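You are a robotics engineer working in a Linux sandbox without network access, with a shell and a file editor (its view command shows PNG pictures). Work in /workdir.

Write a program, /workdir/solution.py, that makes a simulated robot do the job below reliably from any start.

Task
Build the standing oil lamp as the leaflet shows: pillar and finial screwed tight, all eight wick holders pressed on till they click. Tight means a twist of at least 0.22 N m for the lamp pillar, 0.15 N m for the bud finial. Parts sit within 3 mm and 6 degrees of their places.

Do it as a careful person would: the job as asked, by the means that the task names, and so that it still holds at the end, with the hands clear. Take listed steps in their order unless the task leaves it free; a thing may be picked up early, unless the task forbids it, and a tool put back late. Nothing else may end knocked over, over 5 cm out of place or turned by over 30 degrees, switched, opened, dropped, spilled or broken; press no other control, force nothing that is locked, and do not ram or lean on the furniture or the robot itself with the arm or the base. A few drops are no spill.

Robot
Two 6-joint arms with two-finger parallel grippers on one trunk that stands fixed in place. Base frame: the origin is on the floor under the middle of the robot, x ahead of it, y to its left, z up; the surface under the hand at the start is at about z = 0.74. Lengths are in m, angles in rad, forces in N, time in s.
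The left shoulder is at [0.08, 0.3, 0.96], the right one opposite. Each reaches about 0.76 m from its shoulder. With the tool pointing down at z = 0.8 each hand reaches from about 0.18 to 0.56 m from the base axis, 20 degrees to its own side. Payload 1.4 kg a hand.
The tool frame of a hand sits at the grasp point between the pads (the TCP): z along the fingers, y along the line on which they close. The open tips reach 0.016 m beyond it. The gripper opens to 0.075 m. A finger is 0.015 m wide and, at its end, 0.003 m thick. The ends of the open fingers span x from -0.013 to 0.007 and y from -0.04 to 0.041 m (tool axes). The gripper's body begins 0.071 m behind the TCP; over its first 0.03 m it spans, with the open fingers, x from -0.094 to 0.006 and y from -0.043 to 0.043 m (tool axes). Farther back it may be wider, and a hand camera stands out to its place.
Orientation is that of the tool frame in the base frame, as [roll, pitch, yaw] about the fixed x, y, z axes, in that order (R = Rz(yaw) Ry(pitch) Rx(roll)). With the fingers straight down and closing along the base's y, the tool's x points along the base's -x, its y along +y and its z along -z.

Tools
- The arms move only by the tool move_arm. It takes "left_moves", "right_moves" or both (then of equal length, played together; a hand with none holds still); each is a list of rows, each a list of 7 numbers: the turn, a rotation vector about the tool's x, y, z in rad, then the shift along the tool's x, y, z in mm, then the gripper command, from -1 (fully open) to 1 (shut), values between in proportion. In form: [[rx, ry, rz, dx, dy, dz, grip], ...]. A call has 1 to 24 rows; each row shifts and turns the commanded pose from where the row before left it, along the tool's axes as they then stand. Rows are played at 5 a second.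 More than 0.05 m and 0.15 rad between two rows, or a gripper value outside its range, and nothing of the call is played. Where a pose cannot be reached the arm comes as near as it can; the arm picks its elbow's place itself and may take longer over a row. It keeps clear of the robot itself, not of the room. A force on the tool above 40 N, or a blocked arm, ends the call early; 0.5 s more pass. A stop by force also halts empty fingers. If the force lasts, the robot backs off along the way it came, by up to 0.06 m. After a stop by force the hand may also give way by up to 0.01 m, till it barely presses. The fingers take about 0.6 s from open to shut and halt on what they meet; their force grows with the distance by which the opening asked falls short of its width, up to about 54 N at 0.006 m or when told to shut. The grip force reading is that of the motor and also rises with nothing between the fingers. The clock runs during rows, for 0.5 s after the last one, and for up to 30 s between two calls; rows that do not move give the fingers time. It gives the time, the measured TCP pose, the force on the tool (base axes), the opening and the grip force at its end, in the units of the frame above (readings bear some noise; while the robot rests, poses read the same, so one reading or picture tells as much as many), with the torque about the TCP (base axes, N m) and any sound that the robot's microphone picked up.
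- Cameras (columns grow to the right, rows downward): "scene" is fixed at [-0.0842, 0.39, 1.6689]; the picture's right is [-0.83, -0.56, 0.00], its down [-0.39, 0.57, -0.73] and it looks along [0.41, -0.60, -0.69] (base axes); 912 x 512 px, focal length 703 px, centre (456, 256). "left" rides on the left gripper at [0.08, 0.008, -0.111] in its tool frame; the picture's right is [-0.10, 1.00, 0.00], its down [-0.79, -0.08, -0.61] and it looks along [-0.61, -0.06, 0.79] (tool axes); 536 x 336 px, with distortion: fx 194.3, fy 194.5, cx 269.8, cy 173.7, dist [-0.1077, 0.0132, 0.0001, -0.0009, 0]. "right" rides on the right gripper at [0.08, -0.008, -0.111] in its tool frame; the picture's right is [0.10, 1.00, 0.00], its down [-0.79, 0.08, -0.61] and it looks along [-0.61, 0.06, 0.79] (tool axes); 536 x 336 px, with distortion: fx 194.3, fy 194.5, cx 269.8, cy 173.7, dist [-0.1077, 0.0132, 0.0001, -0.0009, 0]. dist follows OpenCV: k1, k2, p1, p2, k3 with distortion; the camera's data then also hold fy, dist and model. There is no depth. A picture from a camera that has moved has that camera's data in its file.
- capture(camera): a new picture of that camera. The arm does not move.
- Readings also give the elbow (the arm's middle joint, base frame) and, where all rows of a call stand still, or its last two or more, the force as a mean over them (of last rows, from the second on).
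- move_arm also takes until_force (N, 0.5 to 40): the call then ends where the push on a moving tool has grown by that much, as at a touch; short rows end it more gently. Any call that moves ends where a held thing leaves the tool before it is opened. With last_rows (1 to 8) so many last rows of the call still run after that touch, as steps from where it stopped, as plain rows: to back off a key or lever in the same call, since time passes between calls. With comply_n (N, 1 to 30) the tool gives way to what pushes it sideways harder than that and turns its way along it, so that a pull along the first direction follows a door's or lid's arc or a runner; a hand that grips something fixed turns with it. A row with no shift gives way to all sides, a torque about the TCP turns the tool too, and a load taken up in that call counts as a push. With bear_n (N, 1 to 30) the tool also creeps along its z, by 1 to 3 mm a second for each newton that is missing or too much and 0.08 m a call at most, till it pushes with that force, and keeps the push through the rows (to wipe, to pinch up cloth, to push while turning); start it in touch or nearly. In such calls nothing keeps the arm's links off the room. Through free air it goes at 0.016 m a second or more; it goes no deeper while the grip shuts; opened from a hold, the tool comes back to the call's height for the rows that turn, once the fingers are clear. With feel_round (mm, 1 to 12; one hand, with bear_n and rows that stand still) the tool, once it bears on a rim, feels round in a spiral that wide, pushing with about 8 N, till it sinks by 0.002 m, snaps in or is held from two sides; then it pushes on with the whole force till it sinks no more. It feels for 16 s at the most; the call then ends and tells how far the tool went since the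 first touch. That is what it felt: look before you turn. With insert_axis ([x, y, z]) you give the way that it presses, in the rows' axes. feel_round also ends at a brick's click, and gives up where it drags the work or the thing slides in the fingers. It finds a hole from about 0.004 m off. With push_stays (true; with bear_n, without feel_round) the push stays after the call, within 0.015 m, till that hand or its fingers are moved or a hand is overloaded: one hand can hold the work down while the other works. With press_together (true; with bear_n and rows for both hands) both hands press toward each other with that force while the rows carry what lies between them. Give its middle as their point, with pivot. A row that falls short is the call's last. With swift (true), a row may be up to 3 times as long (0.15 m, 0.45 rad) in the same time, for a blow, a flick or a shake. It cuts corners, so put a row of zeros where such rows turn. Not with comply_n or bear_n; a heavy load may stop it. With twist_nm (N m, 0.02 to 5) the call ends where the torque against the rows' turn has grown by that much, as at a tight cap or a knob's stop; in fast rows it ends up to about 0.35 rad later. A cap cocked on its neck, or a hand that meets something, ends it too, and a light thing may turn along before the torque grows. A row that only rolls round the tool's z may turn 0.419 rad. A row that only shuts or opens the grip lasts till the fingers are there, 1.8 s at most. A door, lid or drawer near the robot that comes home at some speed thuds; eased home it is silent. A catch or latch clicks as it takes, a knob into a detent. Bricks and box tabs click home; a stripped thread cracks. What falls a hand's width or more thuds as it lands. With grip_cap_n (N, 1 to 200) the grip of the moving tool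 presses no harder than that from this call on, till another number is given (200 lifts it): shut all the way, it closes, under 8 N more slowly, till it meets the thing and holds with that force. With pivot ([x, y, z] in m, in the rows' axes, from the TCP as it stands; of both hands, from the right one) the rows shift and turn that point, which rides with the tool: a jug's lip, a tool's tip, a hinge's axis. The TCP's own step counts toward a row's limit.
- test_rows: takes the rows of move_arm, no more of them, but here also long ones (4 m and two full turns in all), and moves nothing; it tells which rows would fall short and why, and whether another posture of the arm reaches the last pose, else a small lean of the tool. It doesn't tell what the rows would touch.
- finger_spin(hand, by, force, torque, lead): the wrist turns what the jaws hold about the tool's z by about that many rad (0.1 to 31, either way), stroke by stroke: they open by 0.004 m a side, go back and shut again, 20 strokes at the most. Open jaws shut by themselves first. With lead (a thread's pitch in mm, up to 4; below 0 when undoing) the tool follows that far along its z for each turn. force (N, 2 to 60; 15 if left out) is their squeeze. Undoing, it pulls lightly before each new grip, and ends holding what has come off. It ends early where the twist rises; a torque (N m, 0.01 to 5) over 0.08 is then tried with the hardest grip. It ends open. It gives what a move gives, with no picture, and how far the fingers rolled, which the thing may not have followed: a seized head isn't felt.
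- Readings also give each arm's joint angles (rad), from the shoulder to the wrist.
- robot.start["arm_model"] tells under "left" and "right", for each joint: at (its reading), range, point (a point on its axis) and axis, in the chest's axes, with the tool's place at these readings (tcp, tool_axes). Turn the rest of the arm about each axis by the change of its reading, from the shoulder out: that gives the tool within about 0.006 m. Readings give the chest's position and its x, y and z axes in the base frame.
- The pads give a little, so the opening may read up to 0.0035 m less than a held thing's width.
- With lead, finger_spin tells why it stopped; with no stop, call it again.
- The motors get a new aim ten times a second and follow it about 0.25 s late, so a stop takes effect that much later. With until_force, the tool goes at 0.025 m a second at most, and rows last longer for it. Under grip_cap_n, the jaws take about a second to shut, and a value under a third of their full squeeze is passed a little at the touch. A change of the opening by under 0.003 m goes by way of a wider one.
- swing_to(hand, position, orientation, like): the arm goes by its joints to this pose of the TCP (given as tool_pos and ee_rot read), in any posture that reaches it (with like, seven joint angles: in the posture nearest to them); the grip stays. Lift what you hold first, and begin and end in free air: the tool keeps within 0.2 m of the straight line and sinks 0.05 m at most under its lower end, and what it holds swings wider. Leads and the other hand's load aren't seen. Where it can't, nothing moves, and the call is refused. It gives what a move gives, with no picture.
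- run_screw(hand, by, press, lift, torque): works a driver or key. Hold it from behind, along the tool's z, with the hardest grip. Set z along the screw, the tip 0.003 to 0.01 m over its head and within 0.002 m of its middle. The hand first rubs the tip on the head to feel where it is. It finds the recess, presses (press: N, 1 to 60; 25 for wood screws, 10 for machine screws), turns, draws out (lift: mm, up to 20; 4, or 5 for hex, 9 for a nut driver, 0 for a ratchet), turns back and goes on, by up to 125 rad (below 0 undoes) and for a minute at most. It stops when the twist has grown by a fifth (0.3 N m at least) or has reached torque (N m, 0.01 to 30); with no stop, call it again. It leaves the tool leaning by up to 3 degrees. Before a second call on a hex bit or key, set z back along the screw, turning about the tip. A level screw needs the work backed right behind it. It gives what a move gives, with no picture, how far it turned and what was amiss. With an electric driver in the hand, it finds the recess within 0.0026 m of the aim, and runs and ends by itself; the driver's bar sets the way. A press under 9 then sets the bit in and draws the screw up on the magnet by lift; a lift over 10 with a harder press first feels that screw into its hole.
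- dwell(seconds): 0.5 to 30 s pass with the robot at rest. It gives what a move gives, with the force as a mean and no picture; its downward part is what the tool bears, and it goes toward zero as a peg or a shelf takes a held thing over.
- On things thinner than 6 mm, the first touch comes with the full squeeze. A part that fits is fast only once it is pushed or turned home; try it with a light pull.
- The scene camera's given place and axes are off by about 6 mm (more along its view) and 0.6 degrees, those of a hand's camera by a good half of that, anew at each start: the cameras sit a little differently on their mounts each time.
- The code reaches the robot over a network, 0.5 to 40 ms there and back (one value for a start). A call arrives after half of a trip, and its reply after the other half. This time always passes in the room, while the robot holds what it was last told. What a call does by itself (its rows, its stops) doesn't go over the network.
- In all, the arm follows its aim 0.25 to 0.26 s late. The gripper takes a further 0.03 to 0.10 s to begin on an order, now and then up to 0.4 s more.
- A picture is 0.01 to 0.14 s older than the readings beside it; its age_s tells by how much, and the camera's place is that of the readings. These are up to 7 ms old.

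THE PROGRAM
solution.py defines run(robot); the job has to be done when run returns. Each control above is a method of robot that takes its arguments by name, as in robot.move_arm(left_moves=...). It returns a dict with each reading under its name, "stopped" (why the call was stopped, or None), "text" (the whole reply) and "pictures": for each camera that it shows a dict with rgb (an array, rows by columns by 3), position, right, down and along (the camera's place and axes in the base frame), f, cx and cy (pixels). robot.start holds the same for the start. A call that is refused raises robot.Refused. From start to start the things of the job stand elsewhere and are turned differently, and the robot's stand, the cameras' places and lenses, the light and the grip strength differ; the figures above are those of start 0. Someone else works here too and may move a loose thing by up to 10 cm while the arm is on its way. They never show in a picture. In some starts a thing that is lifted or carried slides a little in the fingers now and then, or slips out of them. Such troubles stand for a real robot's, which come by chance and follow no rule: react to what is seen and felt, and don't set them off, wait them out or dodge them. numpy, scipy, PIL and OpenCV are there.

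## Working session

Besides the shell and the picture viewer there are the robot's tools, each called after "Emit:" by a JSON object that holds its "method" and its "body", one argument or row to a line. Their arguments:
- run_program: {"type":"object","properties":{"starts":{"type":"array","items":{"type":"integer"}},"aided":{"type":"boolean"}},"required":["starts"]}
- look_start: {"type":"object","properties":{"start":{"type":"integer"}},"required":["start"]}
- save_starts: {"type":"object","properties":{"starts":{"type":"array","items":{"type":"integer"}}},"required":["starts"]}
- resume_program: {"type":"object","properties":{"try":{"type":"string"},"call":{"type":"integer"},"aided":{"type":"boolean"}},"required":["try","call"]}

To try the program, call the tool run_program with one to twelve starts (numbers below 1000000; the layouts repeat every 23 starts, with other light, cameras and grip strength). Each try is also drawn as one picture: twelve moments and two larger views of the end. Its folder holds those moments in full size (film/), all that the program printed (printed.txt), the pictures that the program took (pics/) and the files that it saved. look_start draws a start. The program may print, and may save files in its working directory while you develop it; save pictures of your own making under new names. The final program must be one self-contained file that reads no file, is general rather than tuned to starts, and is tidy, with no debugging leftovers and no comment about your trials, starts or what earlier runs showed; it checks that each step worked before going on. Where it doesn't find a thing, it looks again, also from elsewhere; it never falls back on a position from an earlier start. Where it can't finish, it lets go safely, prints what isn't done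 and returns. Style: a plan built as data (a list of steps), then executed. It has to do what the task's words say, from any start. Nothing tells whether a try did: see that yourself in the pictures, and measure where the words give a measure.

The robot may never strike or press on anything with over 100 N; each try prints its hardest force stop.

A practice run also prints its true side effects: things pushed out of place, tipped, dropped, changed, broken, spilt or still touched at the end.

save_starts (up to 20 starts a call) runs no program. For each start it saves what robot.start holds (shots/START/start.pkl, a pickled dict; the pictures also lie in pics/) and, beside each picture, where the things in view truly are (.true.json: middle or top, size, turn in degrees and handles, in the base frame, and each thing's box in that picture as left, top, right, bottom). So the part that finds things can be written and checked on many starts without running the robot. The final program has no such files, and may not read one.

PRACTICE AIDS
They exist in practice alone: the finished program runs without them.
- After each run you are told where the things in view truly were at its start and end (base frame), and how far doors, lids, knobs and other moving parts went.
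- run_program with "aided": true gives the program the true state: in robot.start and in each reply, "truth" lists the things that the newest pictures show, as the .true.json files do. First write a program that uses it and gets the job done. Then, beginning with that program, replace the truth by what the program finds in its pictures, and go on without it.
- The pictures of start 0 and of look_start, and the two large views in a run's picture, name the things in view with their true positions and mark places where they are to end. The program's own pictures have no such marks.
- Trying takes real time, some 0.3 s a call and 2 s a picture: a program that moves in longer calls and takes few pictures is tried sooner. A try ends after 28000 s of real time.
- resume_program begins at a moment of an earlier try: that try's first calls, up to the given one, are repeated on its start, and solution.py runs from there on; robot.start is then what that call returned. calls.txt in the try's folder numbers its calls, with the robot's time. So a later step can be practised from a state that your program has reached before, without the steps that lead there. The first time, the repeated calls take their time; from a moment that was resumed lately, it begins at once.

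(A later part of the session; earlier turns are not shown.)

```bash
cd /workdir; sed -n 330,392p src/a_base.py; cat src/e_bench.py
```

```text
# ---------------------------------------------------------------- the table's grain as a reference

class TableMap:
    """A mosaic of the table top's grain. Matching pictures by it calibrates the arms and places each picture."""

    CELL, ORIGIN, SHAPE = 1.25 * MM, np.array([-0.05, -1.0]), (800, 1400)
    HALF_PATCH, STRIDE = 18, 24

    def __init__(self):
        self.total = np.zeros(self.SHAPE, np.float32)
        self.weight = np.zeros(self.SHAPE, np.float32)

    @classmethod
    def points(cls, cells):
        xy = cls.ORIGIN + np.asarray(cells) * cls.CELL
        return np.concatenate([xy, np.full(xy.shape[:-1] + (1,), TABLE_Z)], -1)

    @classmethod
    def grain(cls, view):
        """The view's band-passed table grain seen from straight above, and the weight of each cell."""
        coarse = cls.points(np.moveaxis(np.mgrid[1.5:cls.SHAPE[0]:4, 1.5:cls.SHAPE[1]:4], 0, -1))
        pixels = cv2.resize(view.project(coarse).astype(np.float32), cls.SHAPE[::-1])
        distance = length(coarse - view.eye)
        sharp = np.clip(1.25 - distance ** 1.5 / np.sqrt(view.eye[2] - TABLE_Z) / view.focal[0] / (3.2 * MM), 0, 1)
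        clear = cv2.erode(view.table.astype(np.uint8), np.ones((7, 7)), borderValue=0).astype(np.float32)
        weight = (cv2.remap(clear, pixels, None, cv2.INTER_LINEAR) > 0.99) * cv2.resize(
            sharp.astype(np.float32), cls.SHAPE[::-1])
        mask = (weight > 0).astype(np.float32)
        shade = cv2.remap(blur(np.log(view.rgb.sum(2) + 9), 0.5), pixels, None, cv2.INTER_LINEAR) * mask
        fine, broad = (blur(shade, sigma) / (blur(mask, sigma) + 1e-6) for sigma in (1.0, 3.2))
        return np.clip(fine - broad, -0.015, 0.015) * mask, weight

    @classmethod
    def match(cls, first, second, reach):
        """Table points in the first grain picture, the same in the second, and how sure each pair is."""
        (a, mask_a), (b, mask_b) = [np.float32([image, weight > 0]) for image, weight in (first, second)]
        half, steps = cls.HALF_PATCH, int(np.ceil(reach / cls.CELL)) + 1
        edge = half + steps
        cover = cv2.blur(mask_a * mask_b, (2 * half + 1,) * 2)[edge:-edge:cls.STRIDE, edge:-edge:cls.STRIDE]
        found = []
        for i, j in np.argwhere(cover > 0.4) * cls.STRIDE + edge:
            patch = np.s_[i - half:i + half + 1, j - half:j + half + 1]
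            window = np.s_[i - edge:i + edge + 1, j - edge:j + edge + 1]
            cross, own, other, area = (cv2.matchTemplate(big, small, cv2.TM_CCORR) for big, small in (
                (b[window], a[patch]), (mask_b[window], a[patch] ** 2),
                (b[window] ** 2, mask_a[patch]), (mask_b[window], mask_a[patch])))
            score = cross / np.sqrt(np.maximum(own * other, 1e-10)) * (area > 0.25 * a[patch].size)
            sure = score * np.sqrt(np.maximum(area, 0) / a[patch].size)
            u, v = np.unravel_index(sure.argmax(), sure.shape)
            if sure[u, v] < 0.33 or not (0 < u < 2 * steps and 0 < v < 2 * steps):
                continue
            fine = [np.clip((low - high) / (2 * min(low + high - 2 * top, -1e-6)), -1, 1)
                    for low, top, high in (score[u - 1:u + 2, v], score[u, v - 1:v + 2])]
            middle = np.argwhere(mask_a[patch] * mask_b[patch] > 0).mean(0) + (i - half, j - half)
            found.append([*middle, *(middle + (u - steps, v - steps) + fine), sure[u, v]])
        found = np.array(found).reshape(-1, 5)
        return cls.points(found[:, :2]), cls.points(found[:, 2:4]), found[:, 4]

    @staticmethod
    def ground(view, local):
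        """Where rays (as points in the camera's frame) meet the table, and how that moves with the camera's twist."""
from d_hand import *


# ---------------------------------------------------------------- the table, the leaflet and the board

class Plan:
    """Maps of the work area as seen from straight above."""

    CELL, ORIGIN, SHAPE = 2 * MM, np.array([0.05, -1.05]), (470, 950)

    @classmethod
    def points(cls, cells, height=0.0):
        xy = cls.ORIGIN + np.asarray(cells) * cls.CELL
        return np.concatenate([xy, np.full(xy.shape[:-1] + (1,), TABLE_Z + height)], -1)

    @classmethod
    def everywhere(cls):
        return cls.points(np.moveaxis(np.indices(cls.SHAPE), 0, -1))

    @classmethod
    def votes(cls, views, masks, height):
        """For each kind of mask, how many views show it at each place of this height. Near views count more."""
        coarse, total = cls.points(np.moveaxis(np.mgrid[2:cls.SHAPE[0]:5, 2:cls.SHAPE[1]:5], 0, -1), height), 0
        for view, kinds in zip(views, masks):
            pixels, weight = (cv2.resize(np.float32(values), cls.SHAPE[::-1])
                              for values in (view.project(coarse), (0.3 / length(coarse - view.eye)) ** 2))
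            total = total + cv2.remap(np.float32(np.dstack(kinds)), pixels, None, cv2.INTER_LINEAR) * weight[..., None]
        return np.moveaxis(total, 2, 0)

    @classmethod
    def lay(cls, score, size):
        """The pose of the rectangle of this size that covers the highest score. Its x points away from the robot."""
        side = max(cls.SHAPE)

        def best(angle):
            axes = turns(2, angle)[:2, :2]
            start = np.array(cls.SHAPE) / 2 - axes @ (side / 2, side / 2)
            turned = cv2.warpAffine(score, np.c_[axes[::-1, ::-1], start[::-1]], (side, side),
                                    flags=cv2.INTER_LINEAR | cv2.WARP_INVERSE_MAP)
            means = cv2.blur(turned, tuple(np.int32(np.array(size[::-1]) / cls.CELL) // 2 * 2 + 1))
            return means.max(), angle, cls.points(start + axes @ np.unravel_index(means.argmax(), means.shape))

        angle = max(map(best, np.arange(-90, 90, 4) * DEG))[1]
        _, angle, middle = max(map(best, angle + np.arange(-3, 3.1, 0.5) * DEG))
        return pose(middle, rot(UP * (angle + np.pi * (along(angle) @ middle < 0))))


def rectangle(size, height=0.0):
    return np.c_[np.array([(-1, -1), (1, -1), (1, 1), (-1, 1)]) * size / 2, np.full(4, height)]


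def inset(frame, size, points):
    """How far points lie within a rectangle."""
    return (np.array(size) / 2 - abs(apply(inverse(frame), points)[..., :2])).min(-1)


def sheet(origin, first, second, cell):
    a, b = grid(*(np.linspace(0, 1, int(length(side) / cell) + 2) for side in (first, second)))
    return np.array(origin) + np.outer(a, first) + np.outer(b, second)


class Bench:
    """What stays where it is: the table with the wall behind it, the leaflet on its stand, and the board."""

    BOARD, BOARD_HEIGHT = (0.086, 0.18), 0.012
    STAND, LEAFLET = (0.2, 0.42), np.array([0.08, 0.0, 0.287])

    def __init__(self, views):
        masks = [(view.table, view.warm, view.pale) for view in views]
        table, warm, pale = Plan.votes(views, masks, 0.0)
        total = table + warm + pale + 0.1
        labels = ndimage.label(grown(table / total > 0.6, -3))[0]
        top = grown(labels == np.bincount(labels[labels > 0]).argmax(), 3)
        middle, self.size, angle = cv2.minAreaRect(np.float32(Plan.points(np.argwhere(top))[:, :2]))
        self.table = pose((*middle, TABLE_Z), rot(UP * angle * DEG))
        within = inset(self.table, self.size, Plan.everywhere()) > 0
        self.stand = Plan.lay(np.float32((pale - table) / total * within), self.STAND)
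        slices = [(table, warm, pale), Plan.votes(views, masks, self.BOARD_HEIGHT)]
        solid = np.min([(warm - 3 * table) / (warm + 3 * table + pale + 0.1) for table, warm, pale in slices], 0)
        self.board = Plan.lay(blur(np.float32(solid * within), 2), self.BOARD)
        (depth, width), (short, long) = self.STAND, self.BOARD
        corner, across = np.array([-depth / 2, -width / 2 - 0.005, 0]), np.array([0, width + 0.01, 0])
        edge = corner + [(0, 0, 0), self.LEAFLET, (depth, 0, 0)]
        self.faces = [apply(self.stand, face) for face in (
            edge, edge + across, np.vstack([edge[:2], edge[1::-1] + across]))]
        self.faces.append(TRUNK_MIDDLE + rectangle(TRUNK_SIZE[:2], TRUNK_SIZE[2] / 2))
        back = apply(inverse(self.stand) @ self.table, rectangle(self.size))[:, 0].max()
        self.points = np.vstack([
            apply(self.stand, sheet(corner, across, self.LEAFLET, 0.012)),
            apply(self.stand, sheet(corner, across, (back + depth / 2, 0, 0), 0.03)),
            apply(self.stand, sheet((back + 0.01, -0.8, 0), (0, 1.6, 0), (0, 0, 0.6), 0.03)),
            apply(self.board, sheet((-short / 2, -long / 2, self.BOARD_HEIGHT), (short, 0, 0), (0, long, 0), 0.005))])

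    def floor(self, point):
        """The point of the table or the board under a point."""
        return np.r_[point[:2], TABLE_Z + self.BOARD_HEIGHT * (inset(self.board, self.BOARD, point) > 0)]

    def open_top(self, points):
        """How far points lie from the table's edges and from the leaflet's stand."""
        return np.minimum(inset(self.table, self.size, points), -inset(self.stand, self.STAND, points))

    def evidence(self, view):
        """For each pixel: 1 where a part is, -1 where none is, 0 where the picture does not tell.

        The first layer speaks of places lower than the board's top, which it may hide; the second of all above.
        """
        result = np.float32(view.warm | ~grown(grown(~view.table & ~view.warm & ~view.pale, -4), 8))
        beyond = ~view.region(apply(self.table, rectangle(self.size)))
        for face in self.faces:
            beyond |= view.region(face)
        result[grown(beyond, 2)] = 0
        shades = edge_image(view)
        contrast = length(shades - np.median(shades[view.table], 0)) if view.table.any() else 0 * result
        halo = grown(view.table, 2) & (contrast < 0.45 * cv2.dilate(contrast, np.ones((5, 5))))
        result[view.table | halo] = -1
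        top, bottom = (view.region(apply(self.board, rectangle(self.BOARD, z))) for z in (self.BOARD_HEIGHT, 0))
        result[grown(top | bottom, 2) & (result > 0)] = 0
        low, wood = result.copy(), grown(top & (view.warm | view.pale), -2)
        if wood.sum() > 100:
            weight, shades = np.float32(wood), np.log(blur(view.rgb, 0.6) + 6)
            for _ in range(3):
                usual = blur(shades * weight[..., None], 10) / (blur(weight, 10)[..., None] + 1e-6)
                odd = (abs(shades - usual).max(-1) > 0.16) & wood
                weight = np.float32(wood & ~odd) + 0.01 * wood
            result[wood] = np.where(grown(grown(odd, 2), -2), 1, -1)[wood]
        return np.dstack([low, result])
```

```bash
cd /workdir; cat src/f_find.py src/g_plan.py
```

```text
from e_bench import *
from scipy.linalg import block_diag
from scipy.optimize import linear_sum_assignment


# ---------------------------------------------------------------- finding the parts

class Finder:
    """Explains what several views show of brass by the silhouettes of parts."""

    def __init__(self, bench, views):
        self.bench, self.views = bench, views
        self.evidence = [bench.evidence(view) for view in views]

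    def explain(self, thing):
        """Take a known thing out of the evidence."""
        for view, evidence in zip(self.views, self.evidence):
            if view.inside(view.project(thing.points)).any():
                covered = thing.shape.paint(view, thing.frame, np.zeros(2), view.table.shape[::-1])
                evidence[grown(covered, 2)[..., None] & (evidence > 0)] = 0

    def spots(self):
        """Middles and radii of the lumps that no view sees through, the widest first."""
        places, found = Plan.everywhere(), []
        on_board = inset(self.bench.board, Bench.BOARD, places)
        for layer, (floor, where) in enumerate([(0.0, on_board < 0), (Bench.BOARD_HEIGHT, on_board > -0.004)]):
            masks = [(evidence[..., layer] > 0, evidence[..., layer] < 0) for evidence in self.evidence]
            full, empty = Plan.votes(self.views, masks, floor + 0.009)
            solid = (full > 2.5 * empty + 0.5) & where & (self.bench.open_top(places) > -0.02)
            depth = blur(np.float32(ndimage.distance_transform_edt(solid)), 1) * Plan.CELL
            for cell in np.argwhere((depth == ndimage.maximum_filter(depth, 7)) & (depth > 3.2 * MM)):
                found.append((depth[tuple(cell)], Plan.points(cell, floor)))
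        return sorted(found, key=lambda spot: -spot[0])

    def best_views(self, point, count=8):
        told = [np.mean(abs(sample(evidence, view.project(point + grid_of(0.012, 0.006))))) / length(view.eye - point)
                for view, evidence in zip(self.views, self.evidence)]
        return [k for k in np.argsort(told)[::-1][:count] if told[k] > 0]

    def score(self, shape, frame, chosen, shifts=np.zeros((1, 3))):
        """For shifts of a part: the area that it explains less what it wrongly covers, and that as a share."""
        points = apply(frame, shape.skin)
        middle, cell = points.mean(0), max(shape.radius / 6, 2.5 * MM)
        gain, told, total = np.zeros(len(shifts)), np.zeros(len(shifts)), 1e-9
        for k in chosen:
            view = self.views[k]
            distance = length(middle - view.eye)
            across = (points - view.eye) @ np.linalg.svd((middle - view.eye)[None])[2][1:].T
            across *= (distance / length(points - view.eye))[:, None]
            kept = np.unique(np.floor(across / cell) @ (1, 4096), return_index=True)[1]
            moves = view.project(middle + shifts) - view.project(middle)
            values = sample(self.evidence[k], view.project(points[kept]) + moves[:, None])
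            values = np.where(points[kept, 2] < TABLE_Z + Bench.BOARD_HEIGHT, values[..., 0], values[..., 1])
            gain += np.sum(values, 1) * cell ** 2 / distance
            told += np.sum(abs(values), 1) * cell ** 2 / distance
            total += len(kept) * cell ** 2 / distance
        return gain, gain / np.maximum(told, 0.4 * total)

    def match(self, shape, frames, chosen, reach):
        """The best of some poses, each shifted over the table: its gain, its share and the pose."""
        def best(frame, reach, step):
            shifts = grid_of(reach, step)
            gain, share = self.score(shape, frame, chosen, shifts)
            return gain.max(), share[gain.argmax()], shifted(frame, shifts[gain.argmax()])

        frame = max((best(frame, reach, reach / 3) for frame in frames), key=lambda found: found[0])[2]
        return best(frame, reach / 3, reach / 12)

    def guesses(self, radius, point):
        """Every part, in every rest, that may make a lump of this radius here. The best comes first."""
        chosen, found = self.best_views(point + 0.01 * UP), []
        for shape in SHAPES if chosen else ():
            if not 0.45 * shape.radius - 2 * MM < radius < shape.radius + 0.012:
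                continue
            for rest in shape.rests():
                period = 360 // shape.beaks if shape.beaks else 1 if abs(rest[2, 2]) > 0.99 else 360
                frames = shifted(turns(2, np.arange(0, period, min(period / 10, 20)) * DEG)[:period] @ rest, point)
                gain, share, frame = self.match(shape, frames, chosen, 0.009)
                found.append((gain * max(share, 0) * (1 if rest[2, 2] > 0.99 else 0.75), share, frame, shape))
        return sorted(found, key=lambda guess: -guess[0])

    def shows(self, thing):
        """From 1, where the views show the thing in its place, to -1, where they show that place empty."""
        return self.score(thing.shape, thing.frame, self.best_views(thing.middle))[1][0]

    def find(self, wanted):
        """Things of the wanted shapes as far as they are seen, and whatever else stands about."""
        lumps = []
        for _ in range(2):
            for radius, point in self.spots():
                guesses = [guess for guess in self.guesses(radius, point) if guess[1] > 0.1]
                if guesses and guesses[0][1] > 0.4:
                    lumps.append(guesses)
                    self.explain(Thing(guesses[0][3], guesses[0][2]))
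        choice = [[next((guess for guess in lump if guess[3] is shape), None) for shape in wanted] for lump in lumps]
        worth = np.array([[guess[0] / lump[0][0] * lump[0][1] if guess else 0 for guess in row]
                          for lump, row in zip(lumps, choice)]).reshape(len(lumps), len(wanted))
        taken = {i: choice[i][j] for i, j in zip(*linear_sum_assignment(-worth)) if worth[i, j] > 0.25}
        return ([Thing(guess[3], guess[2]) for guess in taken.values()],
                [Thing(lump[0][3], lump[0][2]) for i, lump in enumerate(lumps) if i not in taken])


def grid_of(reach, step):
    """Level shifts in a square."""
    steps = np.arange(-reach, reach + step / 2, step)
    return np.column_stack(grid(steps, steps, [0.0]))


def hand_pixels(view):
    """Where the hand shows in its own camera's picture."""
    if not hasattr(view, "hand"):
        fingers = [(block + (0, view.gap / 2, 0)) * (1, side, 1) for block in FINGER.blocks for side in (1, -1)]
        region = np.zeros(view.table.shape, np.uint8)
        for block in fingers + PALM.blocks[:1]:
            cv2.fillConvexPoly(region, cv2.convexHull(np.int32(view.project(apply(view.tool, block)))), 1)
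        view.hand = np.float32(grown(region, 4) & ~view.table & ~view.warm & ~view.pale)
    return view.hand


def depth_image(view, things):
    """How far off the nearest of some things is at each pixel."""
    points = np.vstack([thing.points for thing in things] + [np.zeros((0, 3))])
    pixels, depth = view.project(points), np.full(view.table.shape, 9, np.float32)
    seen = view.inside(pixels, 0)
    np.minimum.at(depth, tuple(np.int32(pixels[seen] + 0.5).T[::-1]), length(points[seen] - view.eye))
    return cv2.erode(depth, np.ones((7, 7)))


def fit(things, views, turn, shift, others=(), starts=(np.eye(4),), reach=4):
    """Move things as one till their outlines lie on the edges in the views. Returns the share of outline found.

    turn and shift tell how far off they may be: for the base's axes, or as a matrix with a column for each way.
    The search begins from each of the motions in starts, and prefers the first. Other things may hide the things.
    A bright or dark background makes outlines seem a little narrower or wider; that is fitted as well.
    """
    doubt, pivot = block_diag(*(np.diag(ways) if np.ndim(ways) == 1 else ways for ways in (turn, shift)), 0.5), things[0].middle
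    prior = np.linalg.inv(doubt @ doubt.T + 1e-12 * np.eye(7))
    depths = [[depth_image(view, [other for other in (*things, *others) if other is not thing]) for thing in things]
              for view in views]

    def outlines(view, hiding, motion):
        """Points of the things as they stand now that will lie on the outline after a motion."""
        found = []
        for thing, depth in zip(things, hiding):
            local, normals, spans = thing.shape.outline(view, motion @ thing.frame)
            points = apply(motion @ thing.frame, local)
            pixels = view.project(points)
            seen = (sample(hand_pixels(view), pixels - 2 * normals) < 0.5) & ~behind_trunk(view.eye, points) & (
                sample(depth, pixels) > length(points - view.eye) - 0.007)
            found.append((apply(thing.frame, local[seen]), normals[seen], spans[seen]))
        return view, *map(np.concatenate, zip(*found))

    def settle(motion, total, reaches):
        sights = [outlines(view, hiding, motion) for view, hiding in zip(views, depths)]
        for reach in reaches:
            normal, pull, hits, count = prior.copy(), -prior @ total, 0.0, 20.0
            for view, points, normals, spans in sights:
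                points = apply(motion, points)
                pixels = view.project(points)
                offset, clear = find_edges(view, pixels + total[6] * normals, normals, reach)
                gain = np.sum((view.project(points + 1e-4 * np.eye(3)[:, None]) - pixels) * normals, 2).T / 1e-4
                rows = np.c_[np.cross(points - apply(motion, pivot), gain), gain, np.ones(len(gain))]
                weight = spans * clear / (1 + (offset / (0.35 * reach)) ** 2) ** 2
                normal += (rows.T * weight) @ rows
                pull += (rows.T * weight) @ offset
                hits, count = hits + np.sum(spans * clear / (1 + offset ** 4)), count + spans.sum()
            change = np.linalg.solve(normal, pull)
            motion, total = shifted(turn_about(apply(motion, pivot), change[:3]) @ motion, change[3:6]), total + change
            total[6] = np.clip(total[6], -0.7, 0.7)
        return motion, total, hits / count

    tries = [settle(start, np.zeros(7), (reach, reach, 3, 3, 2, 2)) for start in starts]
    best = np.argmax([state[2] + 0.04 * (state is tries[0]) for state in tries])
    motion, _, share = settle(*tries[best][:2], (2, 2, 2))
    for thing in things:
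        thing.frame = motion @ thing.frame
    return share


def spins(thing, degrees):
    return [turn_about(thing.position, UP * angle * DEG) for angle in degrees]
from f_find import *
from scipy.sparse.csgraph import dijkstra


# ---------------------------------------------------------------- choosing grasps and ways

class Space:
    """What one arm can do among given obstacles, with a given opening and load."""

    FREE = 0.02

    def __init__(self, model, points, gap, load=None):
        self.model, self.points, self.gap, self.load = model, points, gap, load

    def room(self, q):
        room = np.where(self.model.margin(q) > DEG, own_clearance(self.model, q, self.gap), -1.0)
        free = room > -0.01
        room[free] = np.minimum(room[free], clearance(self.model, q[free], self.gap, self.points, self.load))
        return room

    def room_at(self, tools):
        q, margin = self.model.postures(tools)
        return np.where(margin > DEG, self.room(q), -1.0)

    def cost(self, tools, lifts, close=np.zeros((0, 3)), least=MM):
        """How awkward tool poses are, with the lifts from them; inf where they cannot be done.

        The hand keeps at least least from the obstacles. The points in close are known better and need less room.
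        """
        flat = tools.reshape(-1, 4, 4)
        postures = [self.model.postures(raised(flat, lift)) for lift in lifts]
        margin = np.min([margin for _, margin in postures], 0)
        cost = np.where(margin > 1.5 * DEG, 3 * np.exp(-np.maximum(margin, 0) / (6 * DEG)), np.inf)
        checks = [(lambda q: own_clearance(self.model, q, self.gap), 2 * MM, 2 * MM),
                  (lambda q: clearance(self.model, q, self.gap, close), 0.3 * MM, 1.5 * MM),
                  (lambda q: clearance(self.model, q, self.gap, self.points), least, 4 * MM)]
        for check, needed, scale in checks:
            room = np.full(len(flat), np.inf)
            for q, _ in postures:
                alive = np.isfinite(cost) & (room > needed)
                room[alive] = np.minimum(room[alive], check(q[alive]))
            cost += np.where(room > needed, 4 * np.exp(np.minimum(needed - room, 0) / scale), np.inf)
        return cost.reshape(tools.shape[:-2])

    def way_out(self, tool):
        """Poses on a way from this one into free air, in a few straight legs."""
        way, distances = [tool], np.arange(0, 0.16, 0.008)
        while len(way) < 4 and self.room_at(way[-1][None])[0] < self.FREE:
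            tool, ends = way[-1], []
            back, inward = -tool[:3, 2], unit((self.model.base - tool[:3, 3]) * (1, 1, 0))
            for direction in (UP + back, UP, back, UP + inward, 0.3 * UP + inward, UP - inward):
                for swing in (0, 3, 7):
                    line = np.array([shifted(turn_about(tool[:3, 3], np.cross(UP, inward) * swing * distance) @ tool,
                                             unit(direction) * distance) for distance in distances])
                    room = self.room_at(line)
                    worst = np.minimum.accumulate(np.minimum(room, 0.005))
                    worth = np.minimum(room, self.FREE + 0.002) - (0.04 + 0.01 * swing) * distances + 6 * (worst - worst[0])
                    ends.append((worth.max(), worth.argmax(), line[worth.argmax()]))
                    if worth.max() > self.FREE - 0.003:
                        break
            _, steps, end = max(ends, key=lambda end: end[0])
            if not steps:
                break
            way.append(end)
        return way

    def line(self, first, last, step):
        """Postures between two, so that no corner of the hand goes further than a step."""
        corners = apply_each(self.model.forward(np.linspace(first, last, 4))[0], hand_corners(self.gap))
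        return np.linspace(first, last, int(length(np.diff(corners, axis=0)).sum(0).max() / step) + 2)

    def route(self, start, goal):
        """The postures at the corners of a free way, and the least room on it. None if there is no way."""
        tools = self.model.tools(np.linspace(start, goal, 5))[0]
        index, inward, up = grid(range(5), (-0.12, -0.05, 0, 0.05, 0.12, 0.2, 0.3), (0, 0.04, 0.09, 0.15, 0.24))
        shifts = unit((self.model.base - tools[index, :3, 3]) * (1, 1, 0)) * inward[:, None] + np.outer(up, UP)
        vias = np.clip(self.model.postures(shifted(tools[index], shifts))[0], *self.model.limits.T + [[0.07], [-0.07]])
        vias, ends = vias[self.model.margin(vias) > 3 * DEG], np.array([start, goal])
        room = self.room(np.vstack([ends, vias]))
        for wanted in (self.FREE - 0.003, 0.009, 0.004):
            usable = np.r_[True, True, room[2:] > wanted + 0.003]
            nodes, needs = np.vstack([ends, vias])[usable], np.minimum(room[usable] - 0.001, wanted)
            places = self.model.forward(nodes)[0][:, :3, 3]
            costs = length(places[:, None] - places) + 0.05 * length(nodes[:, None] - nodes) + 0.03
            checked = {}
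            while len(checked) < 400:
                total, before = dijkstra(costs, indices=0, return_predecessors=True)
                if not np.isfinite(total[1]):
                    break
                path = [1]
                while path[0]:
                    path.insert(0, before[path[0]])
                for a, b in zip(path, path[1:]):
                    if (a, b) not in checked:
                        checked[a, b] = self.room(self.line(nodes[a], nodes[b], 0.012)).min()
                    if checked[a, b] < min(needs[a], needs[b]):
                        costs[a, b] = costs[b, a] = np.inf
                        break
                else:
                    return nodes[path], [checked[edge] for edge in zip(path, path[1:])]
        return None


class Grasps:
    """The ways to hold a part: tool poses in its frame, by kind (rows) and by turn about its axis (columns)."""

    SPINS = np.arange(0, 360, 12) * DEG

    def __init__(self, shape, upright=True, grip=None):
        height, self.width = grip or (shape.grip_height, shape.grip_width)
        if upright:
            heights = (height, 0.09, 0.112) if shape is PILLAR and not grip else (height,)
            firm = grid(heights, np.arange(-25, 81, 5), [0.009])
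            stretched = grid(heights[-1] + np.array([0.004, 0.008]), np.arange(48, 63, 2), (0.009, 0.012))
            self.height, tilt, depth = np.hstack([firm, stretched])
            self.firm = np.arange(len(tilt)) < len(firm[0])
            self.cost = ((tilt - 20) / 40) ** 2 + 20 * (self.height - height) + 3 * ~self.firm + 200 * (depth - 0.009)
        else:
            height, self.width = (0.021, 0.0236) if shape is PILLAR else (min(height, shape.height / 2), self.width)
            self.height, tilt, depth = grid([height], np.arange(-180, 180, 5), (0.009, 0.012, 0.0145))
            self.firm, self.cost = np.zeros(len(tilt), bool), 200 * (depth - 0.009)
        kinds = tool_turns(0 * tilt, tilt * DEG)
        self.kinds = shifted(kinds, np.outer(self.height, UP) - kinds[:, :3, 2] * depth[:, None])
        lean = (tilt - np.clip(tilt, -25, 45)) * DEG * (not upright)
        self.leans = shifted(turns(1, lean), np.outer(abs(np.sin(lean)) * shape.base_radius, UP))
        tips_at = np.arctan2(shape.base_radius, 0.4 * min(shape.height, 0.07))
        self.lean_cost = np.where(abs(lean) < 0.8 * tips_at, 5 * (lean / tips_at) ** 2, np.inf)

    def tools(self, frame, leaning=False):
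        """Tool poses on a part at a pose. Leaning, a part that lay is set down on its rim as nearly upright as may be."""
        return frame @ turns(2, self.SPINS) @ (self.leans @ self.kinds if leaning else self.kinds)[:, None]
```

```bash
cd /workdir; cat src/h_scene.py; cat dev/tracer.py dev/feas.py
```

```text
from g_plan import *


# ---------------------------------------------------------------- keeping track of the work

class Scene:
    """The hands, the bench and the parts, as last seen."""

    PARKED = np.array([-50, -25, 115, 70, 90, 0]) * DEG
    # bearing toward the other arm, reach, height, yaw and tilt of the tool
    TOUR = np.array([(-10, 0.22, 0.98, 50, 5), (-45, 0.24, 0.99, 20, 22), (-35, 0.26, 0.93, -35, 8),
                     (-15, 0.29, 1.02, 0, 30), (0, 0.29, 0.93, -55, 12), (15, 0.22, 0.99, -20, 18),
                     (25, 0.32, 0.95, 40, 25), (50, 0.33, 0.98, 0, 32), (42, 0.30, 1.0, -45, 20),
                     (30, 0.30, 0.93, 0, -8)])

    def __init__(self, robot):
        self.hands = [Hand(robot, side) for side in ("right", "left")]
        self.map, self.bench, self.tours = TableMap(), None, 0
        self.lamp, self.loose, self.strays, self.doubted = [], [], [], None
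        self.unused = [*SHAPES, *[HOLDER] * 7]

    def others(self, *without):
        return [thing for thing in self.lamp + self.loose + self.strays if thing not in without]

    def space(self, hand, gap=None, without=()):
        """The room that a hand has while the other one is parked: as it is, or empty and open by a gap."""
        other = self.hands[self.hands[0] is hand].model
        tool, skeleton = other.tools(self.PARKED)
        limbs = np.linspace(np.vstack([other.base - 0.08 * UP, skeleton[:-1]]), skeleton, 8).reshape(-1, 1, 3)
        clouds = [apply(tool, hand_corners(Hand.OPEN)), (limbs + grid_of(0.04, 0.04)).reshape(-1, 3)]
        clouds += [thing.points for thing in self.others(*without)] + ([self.bench.points] if self.bench else [])
        return Space(hand.model, np.vstack(clouds), gap or hand.gap, None if gap else hand.load)

    def travel(self, hand, tool):
        self.park(self.hands[self.hands[0] is hand])
        hand.travel(self.space(hand), tool)

    def park(self, hand):
        if abs(hand.q - self.PARKED).max() > 8 * DEG:
            hand.travel(self.space(hand), hand.model.tools(self.PARKED)[0])

    def look(self, hand):
        view = hand.picture()
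        if self.bench:
            self.map.register(view)
            hand.slack, hand.offset = view.slack, np.eye(4)
        if hand.load:
            hand.load.frame = view.tool @ hand.load.in_hand
        return view

    def tour(self):
        """Views of the whole table, each time from somewhat different places."""
        views, change = [], (0, 1, -1)[self.tours % 3] * np.array([8, 0.03, -0.02, 10, 4])
        bearing, reach, height, yaw, tilt = (self.TOUR + change).T
        self.tours += 1
        for hand in self.hands:
            model = hand.model
            places = model.base * (1, 1, 0) + apply_each(turns(2, model.mirror * bearing * DEG),
                                                         np.c_[reach, 0 * reach, height][:, None])[:, 0]
            tools = shifted(tool_turns(model.mirror * (bearing + yaw) * DEG, tilt * DEG), places)
            for tool in tools[self.space(hand, Hand.OPEN).room_at(tools) > Space.FREE]:
                self.travel(hand, tool)
                hand.open_to(Hand.OPEN)
                views.append(self.look(hand))
            self.park(hand)
            views.append(self.look(hand))
        return views

    def survey(self):
        """Find the lamp and all parts that are not yet on it. A doubted part of the lamp may be among them."""
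        for hand in self.hands:
            self.park(hand)
        for _ in range(3):
            views = self.tour()
            if not self.bench:
                if self.map.calibrate(views) < 300:
                    continue
                self.bench = Bench(views)
            finder = Finder(self.bench, views)
            if self.lamp:
                self.follow_lamp(finder)
            self.loose, self.strays = finder.find(self.unused + [part.shape for part in self.lamp if part is self.doubted])
            if len(self.loose) > len(self.unused):
                self.lamp.remove(self.doubted)
                self.unused.append(self.doubted.shape)
            if len(self.loose) == len(self.unused):
                break
        if not self.bench:
            raise Trouble("the table cannot be made out")
        self.doubted = None

    def follow_lamp(self, finder):
        chosen = finder.best_views(self.lamp[0].middle)
        for reach in (0.1, 0.03, 0.008):
            shifts = grid_of(reach, reach / 5)
            gain = sum(finder.score(part.shape, part.frame, chosen, shifts)[0] for part in self.lamp)
            for part in self.lamp:
                part.frame = shifted(part.frame, shifts[gain.argmax()])
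        self.fit_lamp([finder.views[k] for k in chosen[:4]], 5 * MM)
        for part in self.lamp:
            finder.explain(part)

    def viewpoints(self, hand, point, radius):
        """Two poses from which a place is seen well, from directions far apart."""
        spin, tilt, distance = grid(np.arange(-90, 91, 15), np.arange(-15, 56, 10), (0.06, 0.1, 0.15, 0.21))
        tools = tool_turns(heading(point - hand.model.base) + spin * DEG, tilt * DEG)
        ahead = np.c_[np.full(len(spin), 0.012 + 0.55 * radius), 0 * spin, distance + 0.3 * radius]
        tools = shifted(tools, point - apply_each(tools, ahead[:, None])[:, 0])
        space = self.space(hand)
        free = hand.model.postures(tools)[1] > 6 * DEG
        free[free] = space.room_at(tools[free]) > Space.FREE + 0.002
        tools = tools[free]
        if not len(tools):
            raise Trouble("no place to look from")
        eyes = (tools @ hand.model.mount)[:, :3, 3]
        blockers = thin(space.points[length(space.points - point) > radius + 0.012], 0.01)
        cost = length(eyes - point) + 0.2 * (segment_distance(blockers, point, eyes[:, None]).min(1) < 0.012)
        cost += 0.5 * behind_trunk(eyes, point - (radius, 0, 0.01))
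        ways = unit(eyes - point)
        apart = np.minimum(np.arccos(np.clip(ways @ ways.T, -1, 1)), 45 * DEG)
        q = hand.model.postures(tools)[0]
        effort = length(q - q[:, None]) + 0.3 * length(q - hand.q)[:, None]
        pair = np.unravel_index(np.argmin(cost + cost[:, None] - 0.25 * apart + 0.03 * effort), apart.shape)
        return tools[list(pair)]

    def examine(self, hand, point, radius):
        views = []
        for tool in self.viewpoints(hand, point, radius):
            self.travel(hand, tool)
            views.append(self.look(hand))
        return views

    def inspect(self, hand, thing):
        """Look closely at a loose thing and at what stands round it. Returns the views."""
        views = self.examine(hand, thing.middle, thing.shape.radius)
        self.fit_loose(thing, views, (5 * MM, 5 * MM, 0.3 * MM), search=True)
        finder = Finder(self.bench, views)
        near = [other for other in self.others() if length(other.position - thing.position) < 0.15]
        if finder.shows(thing) < 0.4 or min(map(finder.shows, near)) < -0.5:
            raise Trouble("things are not where they were")
        for other in self.others():
            finder.explain(other)
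        if any(radius > 5 * MM and length(point - thing.position) < 0.15 for radius, point in finder.spots()):
            raise Trouble("something stands where nothing stood")
        return views

    def fit_loose(self, thing, views, shift, search=False):
        beaks = thing.shape.beaks
        angles = range(0, 360 // beaks, 8) if beaks else [0] if thing.upright else (0, -10, 10)
        starts = spins(thing, angles if search else [0])
        return fit([thing], views, 0.1 * UP * (beaks > 0 or not thing.upright), shift, self.others(thing), starts,
                   6 if search else 4)

    def fit_held(self, hand, view):
        """Refit a held part. The picture does not tell how far off it is; if it has slid, it did so up or down."""
        thing, across = hand.load, view.tool[:3, 1]
        thing.frame = view.tool @ thing.in_hand
        before, ray = thing.middle, unit(thing.middle - view.eye)
        flat = np.eye(3) - np.outer(ray, ray)
        turn = np.column_stack([0.3 * across, 0.15 * np.cross(across, UP), 3 * (thing.shape.beaks > 0) * thing.frame[:3, 2]]) * DEG
        slides = np.r_[0, 4 * MM, -np.arange(4 * MM, max(thing.shape.height - thing.shape.grip_height, 0.013), 4 * MM)]
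        share = fit([thing], [view], turn, 0.3 * MM * flat, starts=[pose(UP * slide) for slide in slides], reach=5)
        moved = flat @ (thing.middle - before)
        slide = moved[2] / flat[2, 2]
        slide -= np.clip(slide, *np.array([-1.3, 1.3]) * MM / np.sqrt(flat[2, 2]))
        thing.frame = shifted(thing.frame, before + moved + slide * ray[2] * ray - thing.middle)
        turn[:, 0] *= 12
        swung = Thing(thing.shape, thing.frame)
        swings = [turn_about(apply(view.tool, 0.009 * UP), across * angle * DEG) for angle in (0, -7, 7, -14, 14)]
        better = fit([swung], [view], turn, 0.3 * MM * flat, starts=swings, reach=5)
        if better > share + (0.04 if max(2 * thing.shape.radius, thing.shape.height) > 0.08 else 0.12):
            thing.frame, share = swung.frame, better
        thing.in_hand = inverse(view.tool) @ thing.frame
        return share

    def part(self, shape):
        return next(part for part in self.lamp if part.shape is shape)

    def on_dish(self, dish):
        """A dish on the lamp with the holders on it."""
        return [dish] + [part for part in self.lamp if part.shape is HOLDER
                         and abs(part.position[2] - dish.position[2]) < 0.01]

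    def fit_lamp(self, views, doubt=2 * MM, held=()):
        """Refit the lamp's place and the turn of its dishes, and fit each view to the lamp in return."""
        others = [*self.loose, *held]
        share = fit(self.lamp, views, (0, 0, 0), (doubt, doubt, 0), others, reach=5)
        self.fit_dishes(views, others)
        for view in views:
            seen = [Thing(part.shape, part.frame) for part in self.lamp]
            fit(seen, [view], (0.15 * DEG, 0.15 * DEG, 0), np.full(3, 0.3 * MM), others, reach=3)
            view.offset = self.lamp[0].frame @ inverse(seen[0].frame)
        return share

    def fit_dishes(self, views, others):
        for dish in (part for part in self.lamp if part.shape.beaks):
            group, yaw = self.on_dish(dish), dish.yaw
            seen = [Thing(part.shape, part.frame) for part in group]
            fit(seen, views, 0.1 * UP, np.full(3, MM), others + [part for part in self.lamp if part not in group],
                spins(dish, sorted(range(-15, 16, 3), key=abs)))
            for part in group:
                part.frame = turn_about(dish.position, UP * (seen[0].yaw - yaw)) @ part.frame
"""Development wrapper: logs, checkpoints, overlays."""
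import sys,pickle,time,os,io,traceback,functools
sys.path.insert(0,'/workdir/src')
import i_build as B
from i_build import *
import f_find,h_scene,d_hand
np.set_printoptions(precision=1,suppress=True,linewidth=200)
LOG=None; R=None; DEPTH=[0]; T0=time.time()
def log(*a):
    if LOG: print('%4d %4.0f'%(R.n,time.time()-T0),' '*DEPTH[0]+' '.join(str(x) for x in a),file=LOG,flush=True)
def fmt(x):
    if isinstance(x,Thing): return '%s@%s/%.0f'%(x.shape.name[:6],np.round(x.position*1e3,1),x.yaw/DEG)
    if isinstance(x,Shape): return x.name[:6]
    if isinstance(x,Hand): return x.side[0].upper()
    if isinstance(x,Move): return 'Move(%s %s c%.1f tilt%.0f)'%(fmt(x.hand),fmt(x.thing),x.cost,np.arccos(-x.grasp[2,2])/DEG)
    if isinstance(x,np.ndarray) and x.shape==(4,4): return 'T%s/t%.0f'%(np.round(x[:3,3]*1e3,1),np.arccos(min(1,abs(x[2,2])))/DEG)
    if isinstance(x,(float,np.floating)): return '%.4g'%x
    if isinstance(x,View): return 'v%s'%getattr(x,'n','?')
    if isinstance(x,(list,tuple)): return '['+' '.join(fmt(y) for y in x[:4])+(' ..' if len(x)>4 else '')+']'
    if isinstance(x,np.ndarray): return str(np.round(x,3)) if x.size<5 else 'arr'
    if isinstance(x,(bool,int,str,type(None))): return str(x)
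    return '.'
def wrap_(cls,name,before=True,extra=None):
    f=getattr(cls,name)
    @functools.wraps(f)
    def g(self,*a,**k):
        head='%s(%s)'%(name,' '.join(map(fmt,a)))
        if before: log(head)
        DEPTH[0]+=1
        try: r=f(self,*a,**k)
        finally: DEPTH[0]-=1
        if extra or not before: log(head if not before else '/'+name,'->',fmt(r),extra(self,r,*a) if extra else '')
        return r
    setattr(cls,name,g)
class Robot:
    def __init__(s,r,n=0): s.r,s.start,s.n,s.truth,s.Refused=r,r.start,n,r.start.get('truth'),r.Refused; s.M=open('moves.txt','w')
    def __getattr__(s,k):
        f=getattr(s.r,k)
        def g(**a):
            s.n+=1; r=f(**a); s.truth=r.get('truth',s.truth)
            if k=='move_arm':
                side=next(iter(a))[:-6]
                print(s.n,side[0],len(a[side+'_moves']),np.array(r[side+'_tool_pos'])*1e3,'F',r[side+'_wrist_force'],'T',r[side+'_wrist_torque'],'g%.1f'%(1e3*r[side+'_finger_gap']),r['stopped'] or '',r.get('heard',''),file=s.M,flush=True)
                if r['stopped'] or r.get('heard'): log('!!',r['stopped'],r.get('heard'))
            return r
        return g
def overlay(view,things,name):
    im=cv2.resize(np.uint8(view.rgb[...,::-1]),None,fx=2,fy=2,interpolation=cv2.INTER_CUBIC)
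    for t in things:
        if not view.inside(view.project(t.points)).any(): continue
        p=view.project(apply(t.frame,t.shape.outline(view,t.frame)[0]))
        for u,v in np.int32(p*2+1): im[min(v,671),min(u,1071)]=(255,0,255) if t.in_hand is None else (0,0,255)
    cv2.imwrite(name,im,[cv2.IMWRITE_JPEG_QUALITY,88])
class P(pickle.Pickler):
    def persistent_id(s,o): return o.name if isinstance(o,Shape) else 'robot' if isinstance(o,Robot) else None
class U(pickle.Unpickler):
    def persistent_load(s,i): return R if i=='robot' else next(x for x in SHAPES if x.name==i)
def save(o,f):
    with open(f,'wb') as h: P(h).dump(o)
def load(f): return U(open(f,'rb')).load()
def small(v):
    w=View.__new__(View); w.__dict__={k:x for k,x in v.__dict__.items() if k not in('edges','hand')}; w.rgb=np.uint8(v.rgb); return w
def instrument():
    for n in 'survey inspect pick put_down fetch turn_dish let_go release start_thread follow_lamp'.split(): wrap_(Builder,n)
    for n in 'next_move stroke'.split(): wrap_(Builder,n,False)
    wrap_(Builder,'beak_offset',False,lambda s,r:'%.1f deg; truth %s'%(r/DEG,[(x['name'][:5],x['yaw']) for x in R.truth or [] if 'beaked' in x['name']]))
    wrap_(Builder,'check_seat'); wrap_(Builder,'approach')
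    wrap_(Hand,'travel',False,lambda s,r,sp,t:'miss %s'%(s.miss(t)/np.repeat((DEG,MM),3)))
    wrap_(Hand,'settle',False,lambda s,r,t,*a:'miss %s'%(s.miss(t)/np.repeat((DEG,MM),3)))
    wrap_(Hand,'lower',False,lambda s,r,t,*a:'miss %s F%s %s'%(s.miss(t)/np.repeat((DEG,MM),3),s.reply[s.side+'_wrist_force'],'CLICK' if s.clicked else ''))
    wrap_(Hand,'press',False,lambda s,r,*f:'%s F%s'%(np.array(s.reply[s.side+'_tool_pos'])*1e3,s.reply[s.side+'_wrist_force']))
    play=Hand.play; J=open('joints.txt','w')
    def play_(s,rows):
        try: play(s,rows)
        finally: print(R.n,len(rows),*np.round(np.r_[s.model.solve(s.aim)[0],s.drag,s.model.solve(s.command)[0]-s.q]/DEG,3),*np.round(s.lead[3:]*1e3,1),file=J,flush=True)
    Hand.play=play_
    wrap_(Hand,'shut',False,lambda s,r:'gap %.1f'%(s.gap*1e3))
    pic=Hand.picture
    def picture(s):
        v=pic(s); v.n=R.n; return v
    Hand.picture=picture
    wrap_(Builder,'look',False,lambda s,v,h:'m%s slack%s'%(getattr(v,'matches',None),v.slack/DEG*10))
    F=f_find.fit
    def fit_(things,views,*a,**k):
        old=things[0].frame; m=things[0].middle; r=F(things,views,*a,**k)
        if len(things)==1 or things[0].shape.beaks or a[0][0]==0: log('fit',fmt(things[0]),len(things),fmt(views),'share %.2f'%r,'d',(things[0].middle-m)*1e3,'r',rotvec(things[0].frame@inverse(old))/DEG); return r
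    h_scene.fit=B.fit=fit_
    def shot(name):
        f=getattr(Builder,name)
        def g(s,*a,**k):
            pre=[(t.shape,t.frame,t.in_hand) for t in s.others()+[h.load for h in s.hands if h.load]]
            r=f(s,*a,**k); views=[x for x in a if isinstance(x,(View,list))][0]; views=views if isinstance(views,list) else [views]
            things=s.others()+[h.load for h in s.hands if h.load]
            for v in views:
                overlay(v,things,'ov/%d.jpg'%v.n); save((small(v),pre,[(t.shape,t.frame,t.in_hand) for t in things],R.truth),'ov/%d.pkl'%v.n)
            return r
        setattr(Builder,name,g)
    for n in('fit_loose','fit_held','fit_lamp'): shot(n)
    wrap_(Builder,'look_at_lamp',False,lambda s,v,h:'off %s'%((apply(v.offset,s.lamp[-1].middle)-s.lamp[-1].middle)*1e3))
def run(robot,resume=None,last=99,attempts=1):
    global LOG,R
    LOG=open('log.txt','w'); R=Robot(robot); os.makedirs('ov',exist_ok=True); instrument(); first=0
    if resume:
        first,R.n,b=load(resume)
        for h in b.hands: h.__dict__.setdefault('offset',np.eye(4))
    else: b=Builder(R)
    for k,(name,action,*args) in enumerate(PLAN[:last]):
        if k<first: continue
        if k: save((k,R.n,b),'ck%d.pkl'%k)
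        log('=====',k,name); save(R.truth,'truth%d.pkl'%k)
        for attempt in range(attempts):
            try:
                if attempt: b.let_go(); b.survey()
                getattr(b,action.__name__)(*args); break
            except Trouble as e:
                log('TROUBLE',e); print(k,name,'TROUBLE',e,'call',R.n); save((k,R.n,b),'fail.pkl')
            except Exception:
                log(traceback.format_exc()); print(traceback.format_exc()[-900:]); return
        else: return
    save((last,R.n,b),'ck%d.pkl'%min(last,len(PLAN))); save(R.truth,'truth_end.pkl'); print('done',R.n,'calls %.0f s'%(time.time()-T0))
import sys,pickle,time; sys.path.insert(0,'/workdir/src'); sys.path.insert(0,'/workdir/dev')
from c_room import *
from tab import truth
NAMES={'oil lamp foot':FOOT,'drip plate':DRIP_PLATE,'pot-shaped knop':KNOP,'ribbed ring':RING,'five-beaked oil dish':FIVE_DISH,'lamp baluster':BALUSTER,'three-beaked oil dish':THREE_DISH,'lamp pillar':PILLAR,'bud finial':FINIAL,'wick holder':HOLDER}
SEAT={FOOT:0,DRIP_PLATE:32,KNOP:56,RING:86,PILLAR:104,FIVE_DISH:144,BALUSTER:168,THREE_DISH:200,FINIAL:222}
def layout(s):
    T=[]
    for t in truth(s):
        sh=NAMES[t['name']]; c=np.r_[t['centre'][:2],t['foot_top_z'][0]]; y=(t['yaw']+270)*DEG
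        if sh is FIVE_DISH: c=c+along(y)*-.0073
        if sh is THREE_DISH: c=c+along(y)*-.007
        T.append((sh,pose(c,rot([0,0,y]))))
    f=[F for sh,F in T if sh is FOOT][0][:3,3]; a=45*DEG if s in(1,7,9,13,18,19,20) else 0
    R=pose(f,rot([0,0,a])); u,v=grid(np.arange(-.185,.186,.012),np.arange(0,1.01,.04))
    leaf=apply(R,np.c_[.115+.10*v,u,.286*v]); u,v=grid(np.arange(-.042,.043,.006),np.arange(-.09,.091,.006))
    return T,f,np.vstack([leaf,apply(R,np.c_[u-.147,v,0*u+.012])])
def rate(m,tools,lifts,gap,pts):
    Q=[m.postures(raised(tools,l)) for l in lifts]; mg=np.min([x[1] for x in Q],0); room=np.full(len(tools),-1.)
    ok=mg>3*DEG
    for q,_ in Q:
        if ok.any():
            r=clearance(m,q[ok],gap,pts); room[ok]=np.where(room[ok]<-.5,r,np.minimum(room[ok],r)); ok&=room>.001
    return ok,room,mg
TILTS=np.arange(-25,56,5)
def cands(m,p,h,yaws=np.arange(-110,111,10)):
    t,y=grid(TILTS,yaws); return shifted(tool_turns(heading(p-m.base)+y*DEG,t*DEG)@pose((0,0,-.009)),p+UP*h),t,y
def rng(t): return '%d..%d'%(t.min(),t.max()) if len(t) else '-'
if __name__=='__main__':
  st=pickle.load(open('shots/0/start.pkl','rb')); M={k:ArmModel(st,k) for k in('right','left')}
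  for s in map(int,sys.argv[1:]):
    T,f,fix=layout(s); m=min(M.values(),key=lambda m:length((f-m.base)[:2])); o='%d %s r%.2f '%(s,m.side[0],length((f-m.base)[:2])); lamp=[fix,FOOT.cloud+f]
    for sh in (DRIP_PLATE,KNOP,RING,PILLAR,FIVE_DISH,BALUSTER,THREE_DISH,FINIAL):
        p=f+UP*SEAT[sh]*MM; tip=.114 if SEAT[sh]<140 else .232; lift=tip-SEAT[sh]*MM+.008
        C,t,y=cands(m,p,sh.grip_height); ok,room,mg=rate(m,C,(0,lift/2,lift),sh.grip_width+.008,np.vstack(lamp))
        o+='| %s %s '%(sh.name[:4],rng(t[ok])); lamp.append(sh.cloud+p)
        if sh in(PILLAR,FINIAL):
            C,t,y=cands(m,p,.0386 if sh is PILLAR else sh.grip_height,np.arange(-110,111,5)); ok,room,mg=rate(m,C,(0,.006),.042 if sh is PILLAR else .034,np.vstack(lamp))
            n=ok.reshape(len(TILTS),-1).sum(1); o+='screw %d@%d '%(5*n.max()-5,TILTS[n.argmax()])
        if sh.beaks:
            w=[]
            for k in range(sh.beaks):
                pin=p+sh.pins[k]; C,t,y=cands(m,pin,HOLDER.grip_height); ok,room,mg=rate(m,C,(0,.015,.035),.0137+.006,np.vstack(lamp)); w.append(rng(t[ok])); lamp.append(HOLDER.cloud+pin)
            o+='['+' '.join(w)+']'
    print(o,flush=True)
```

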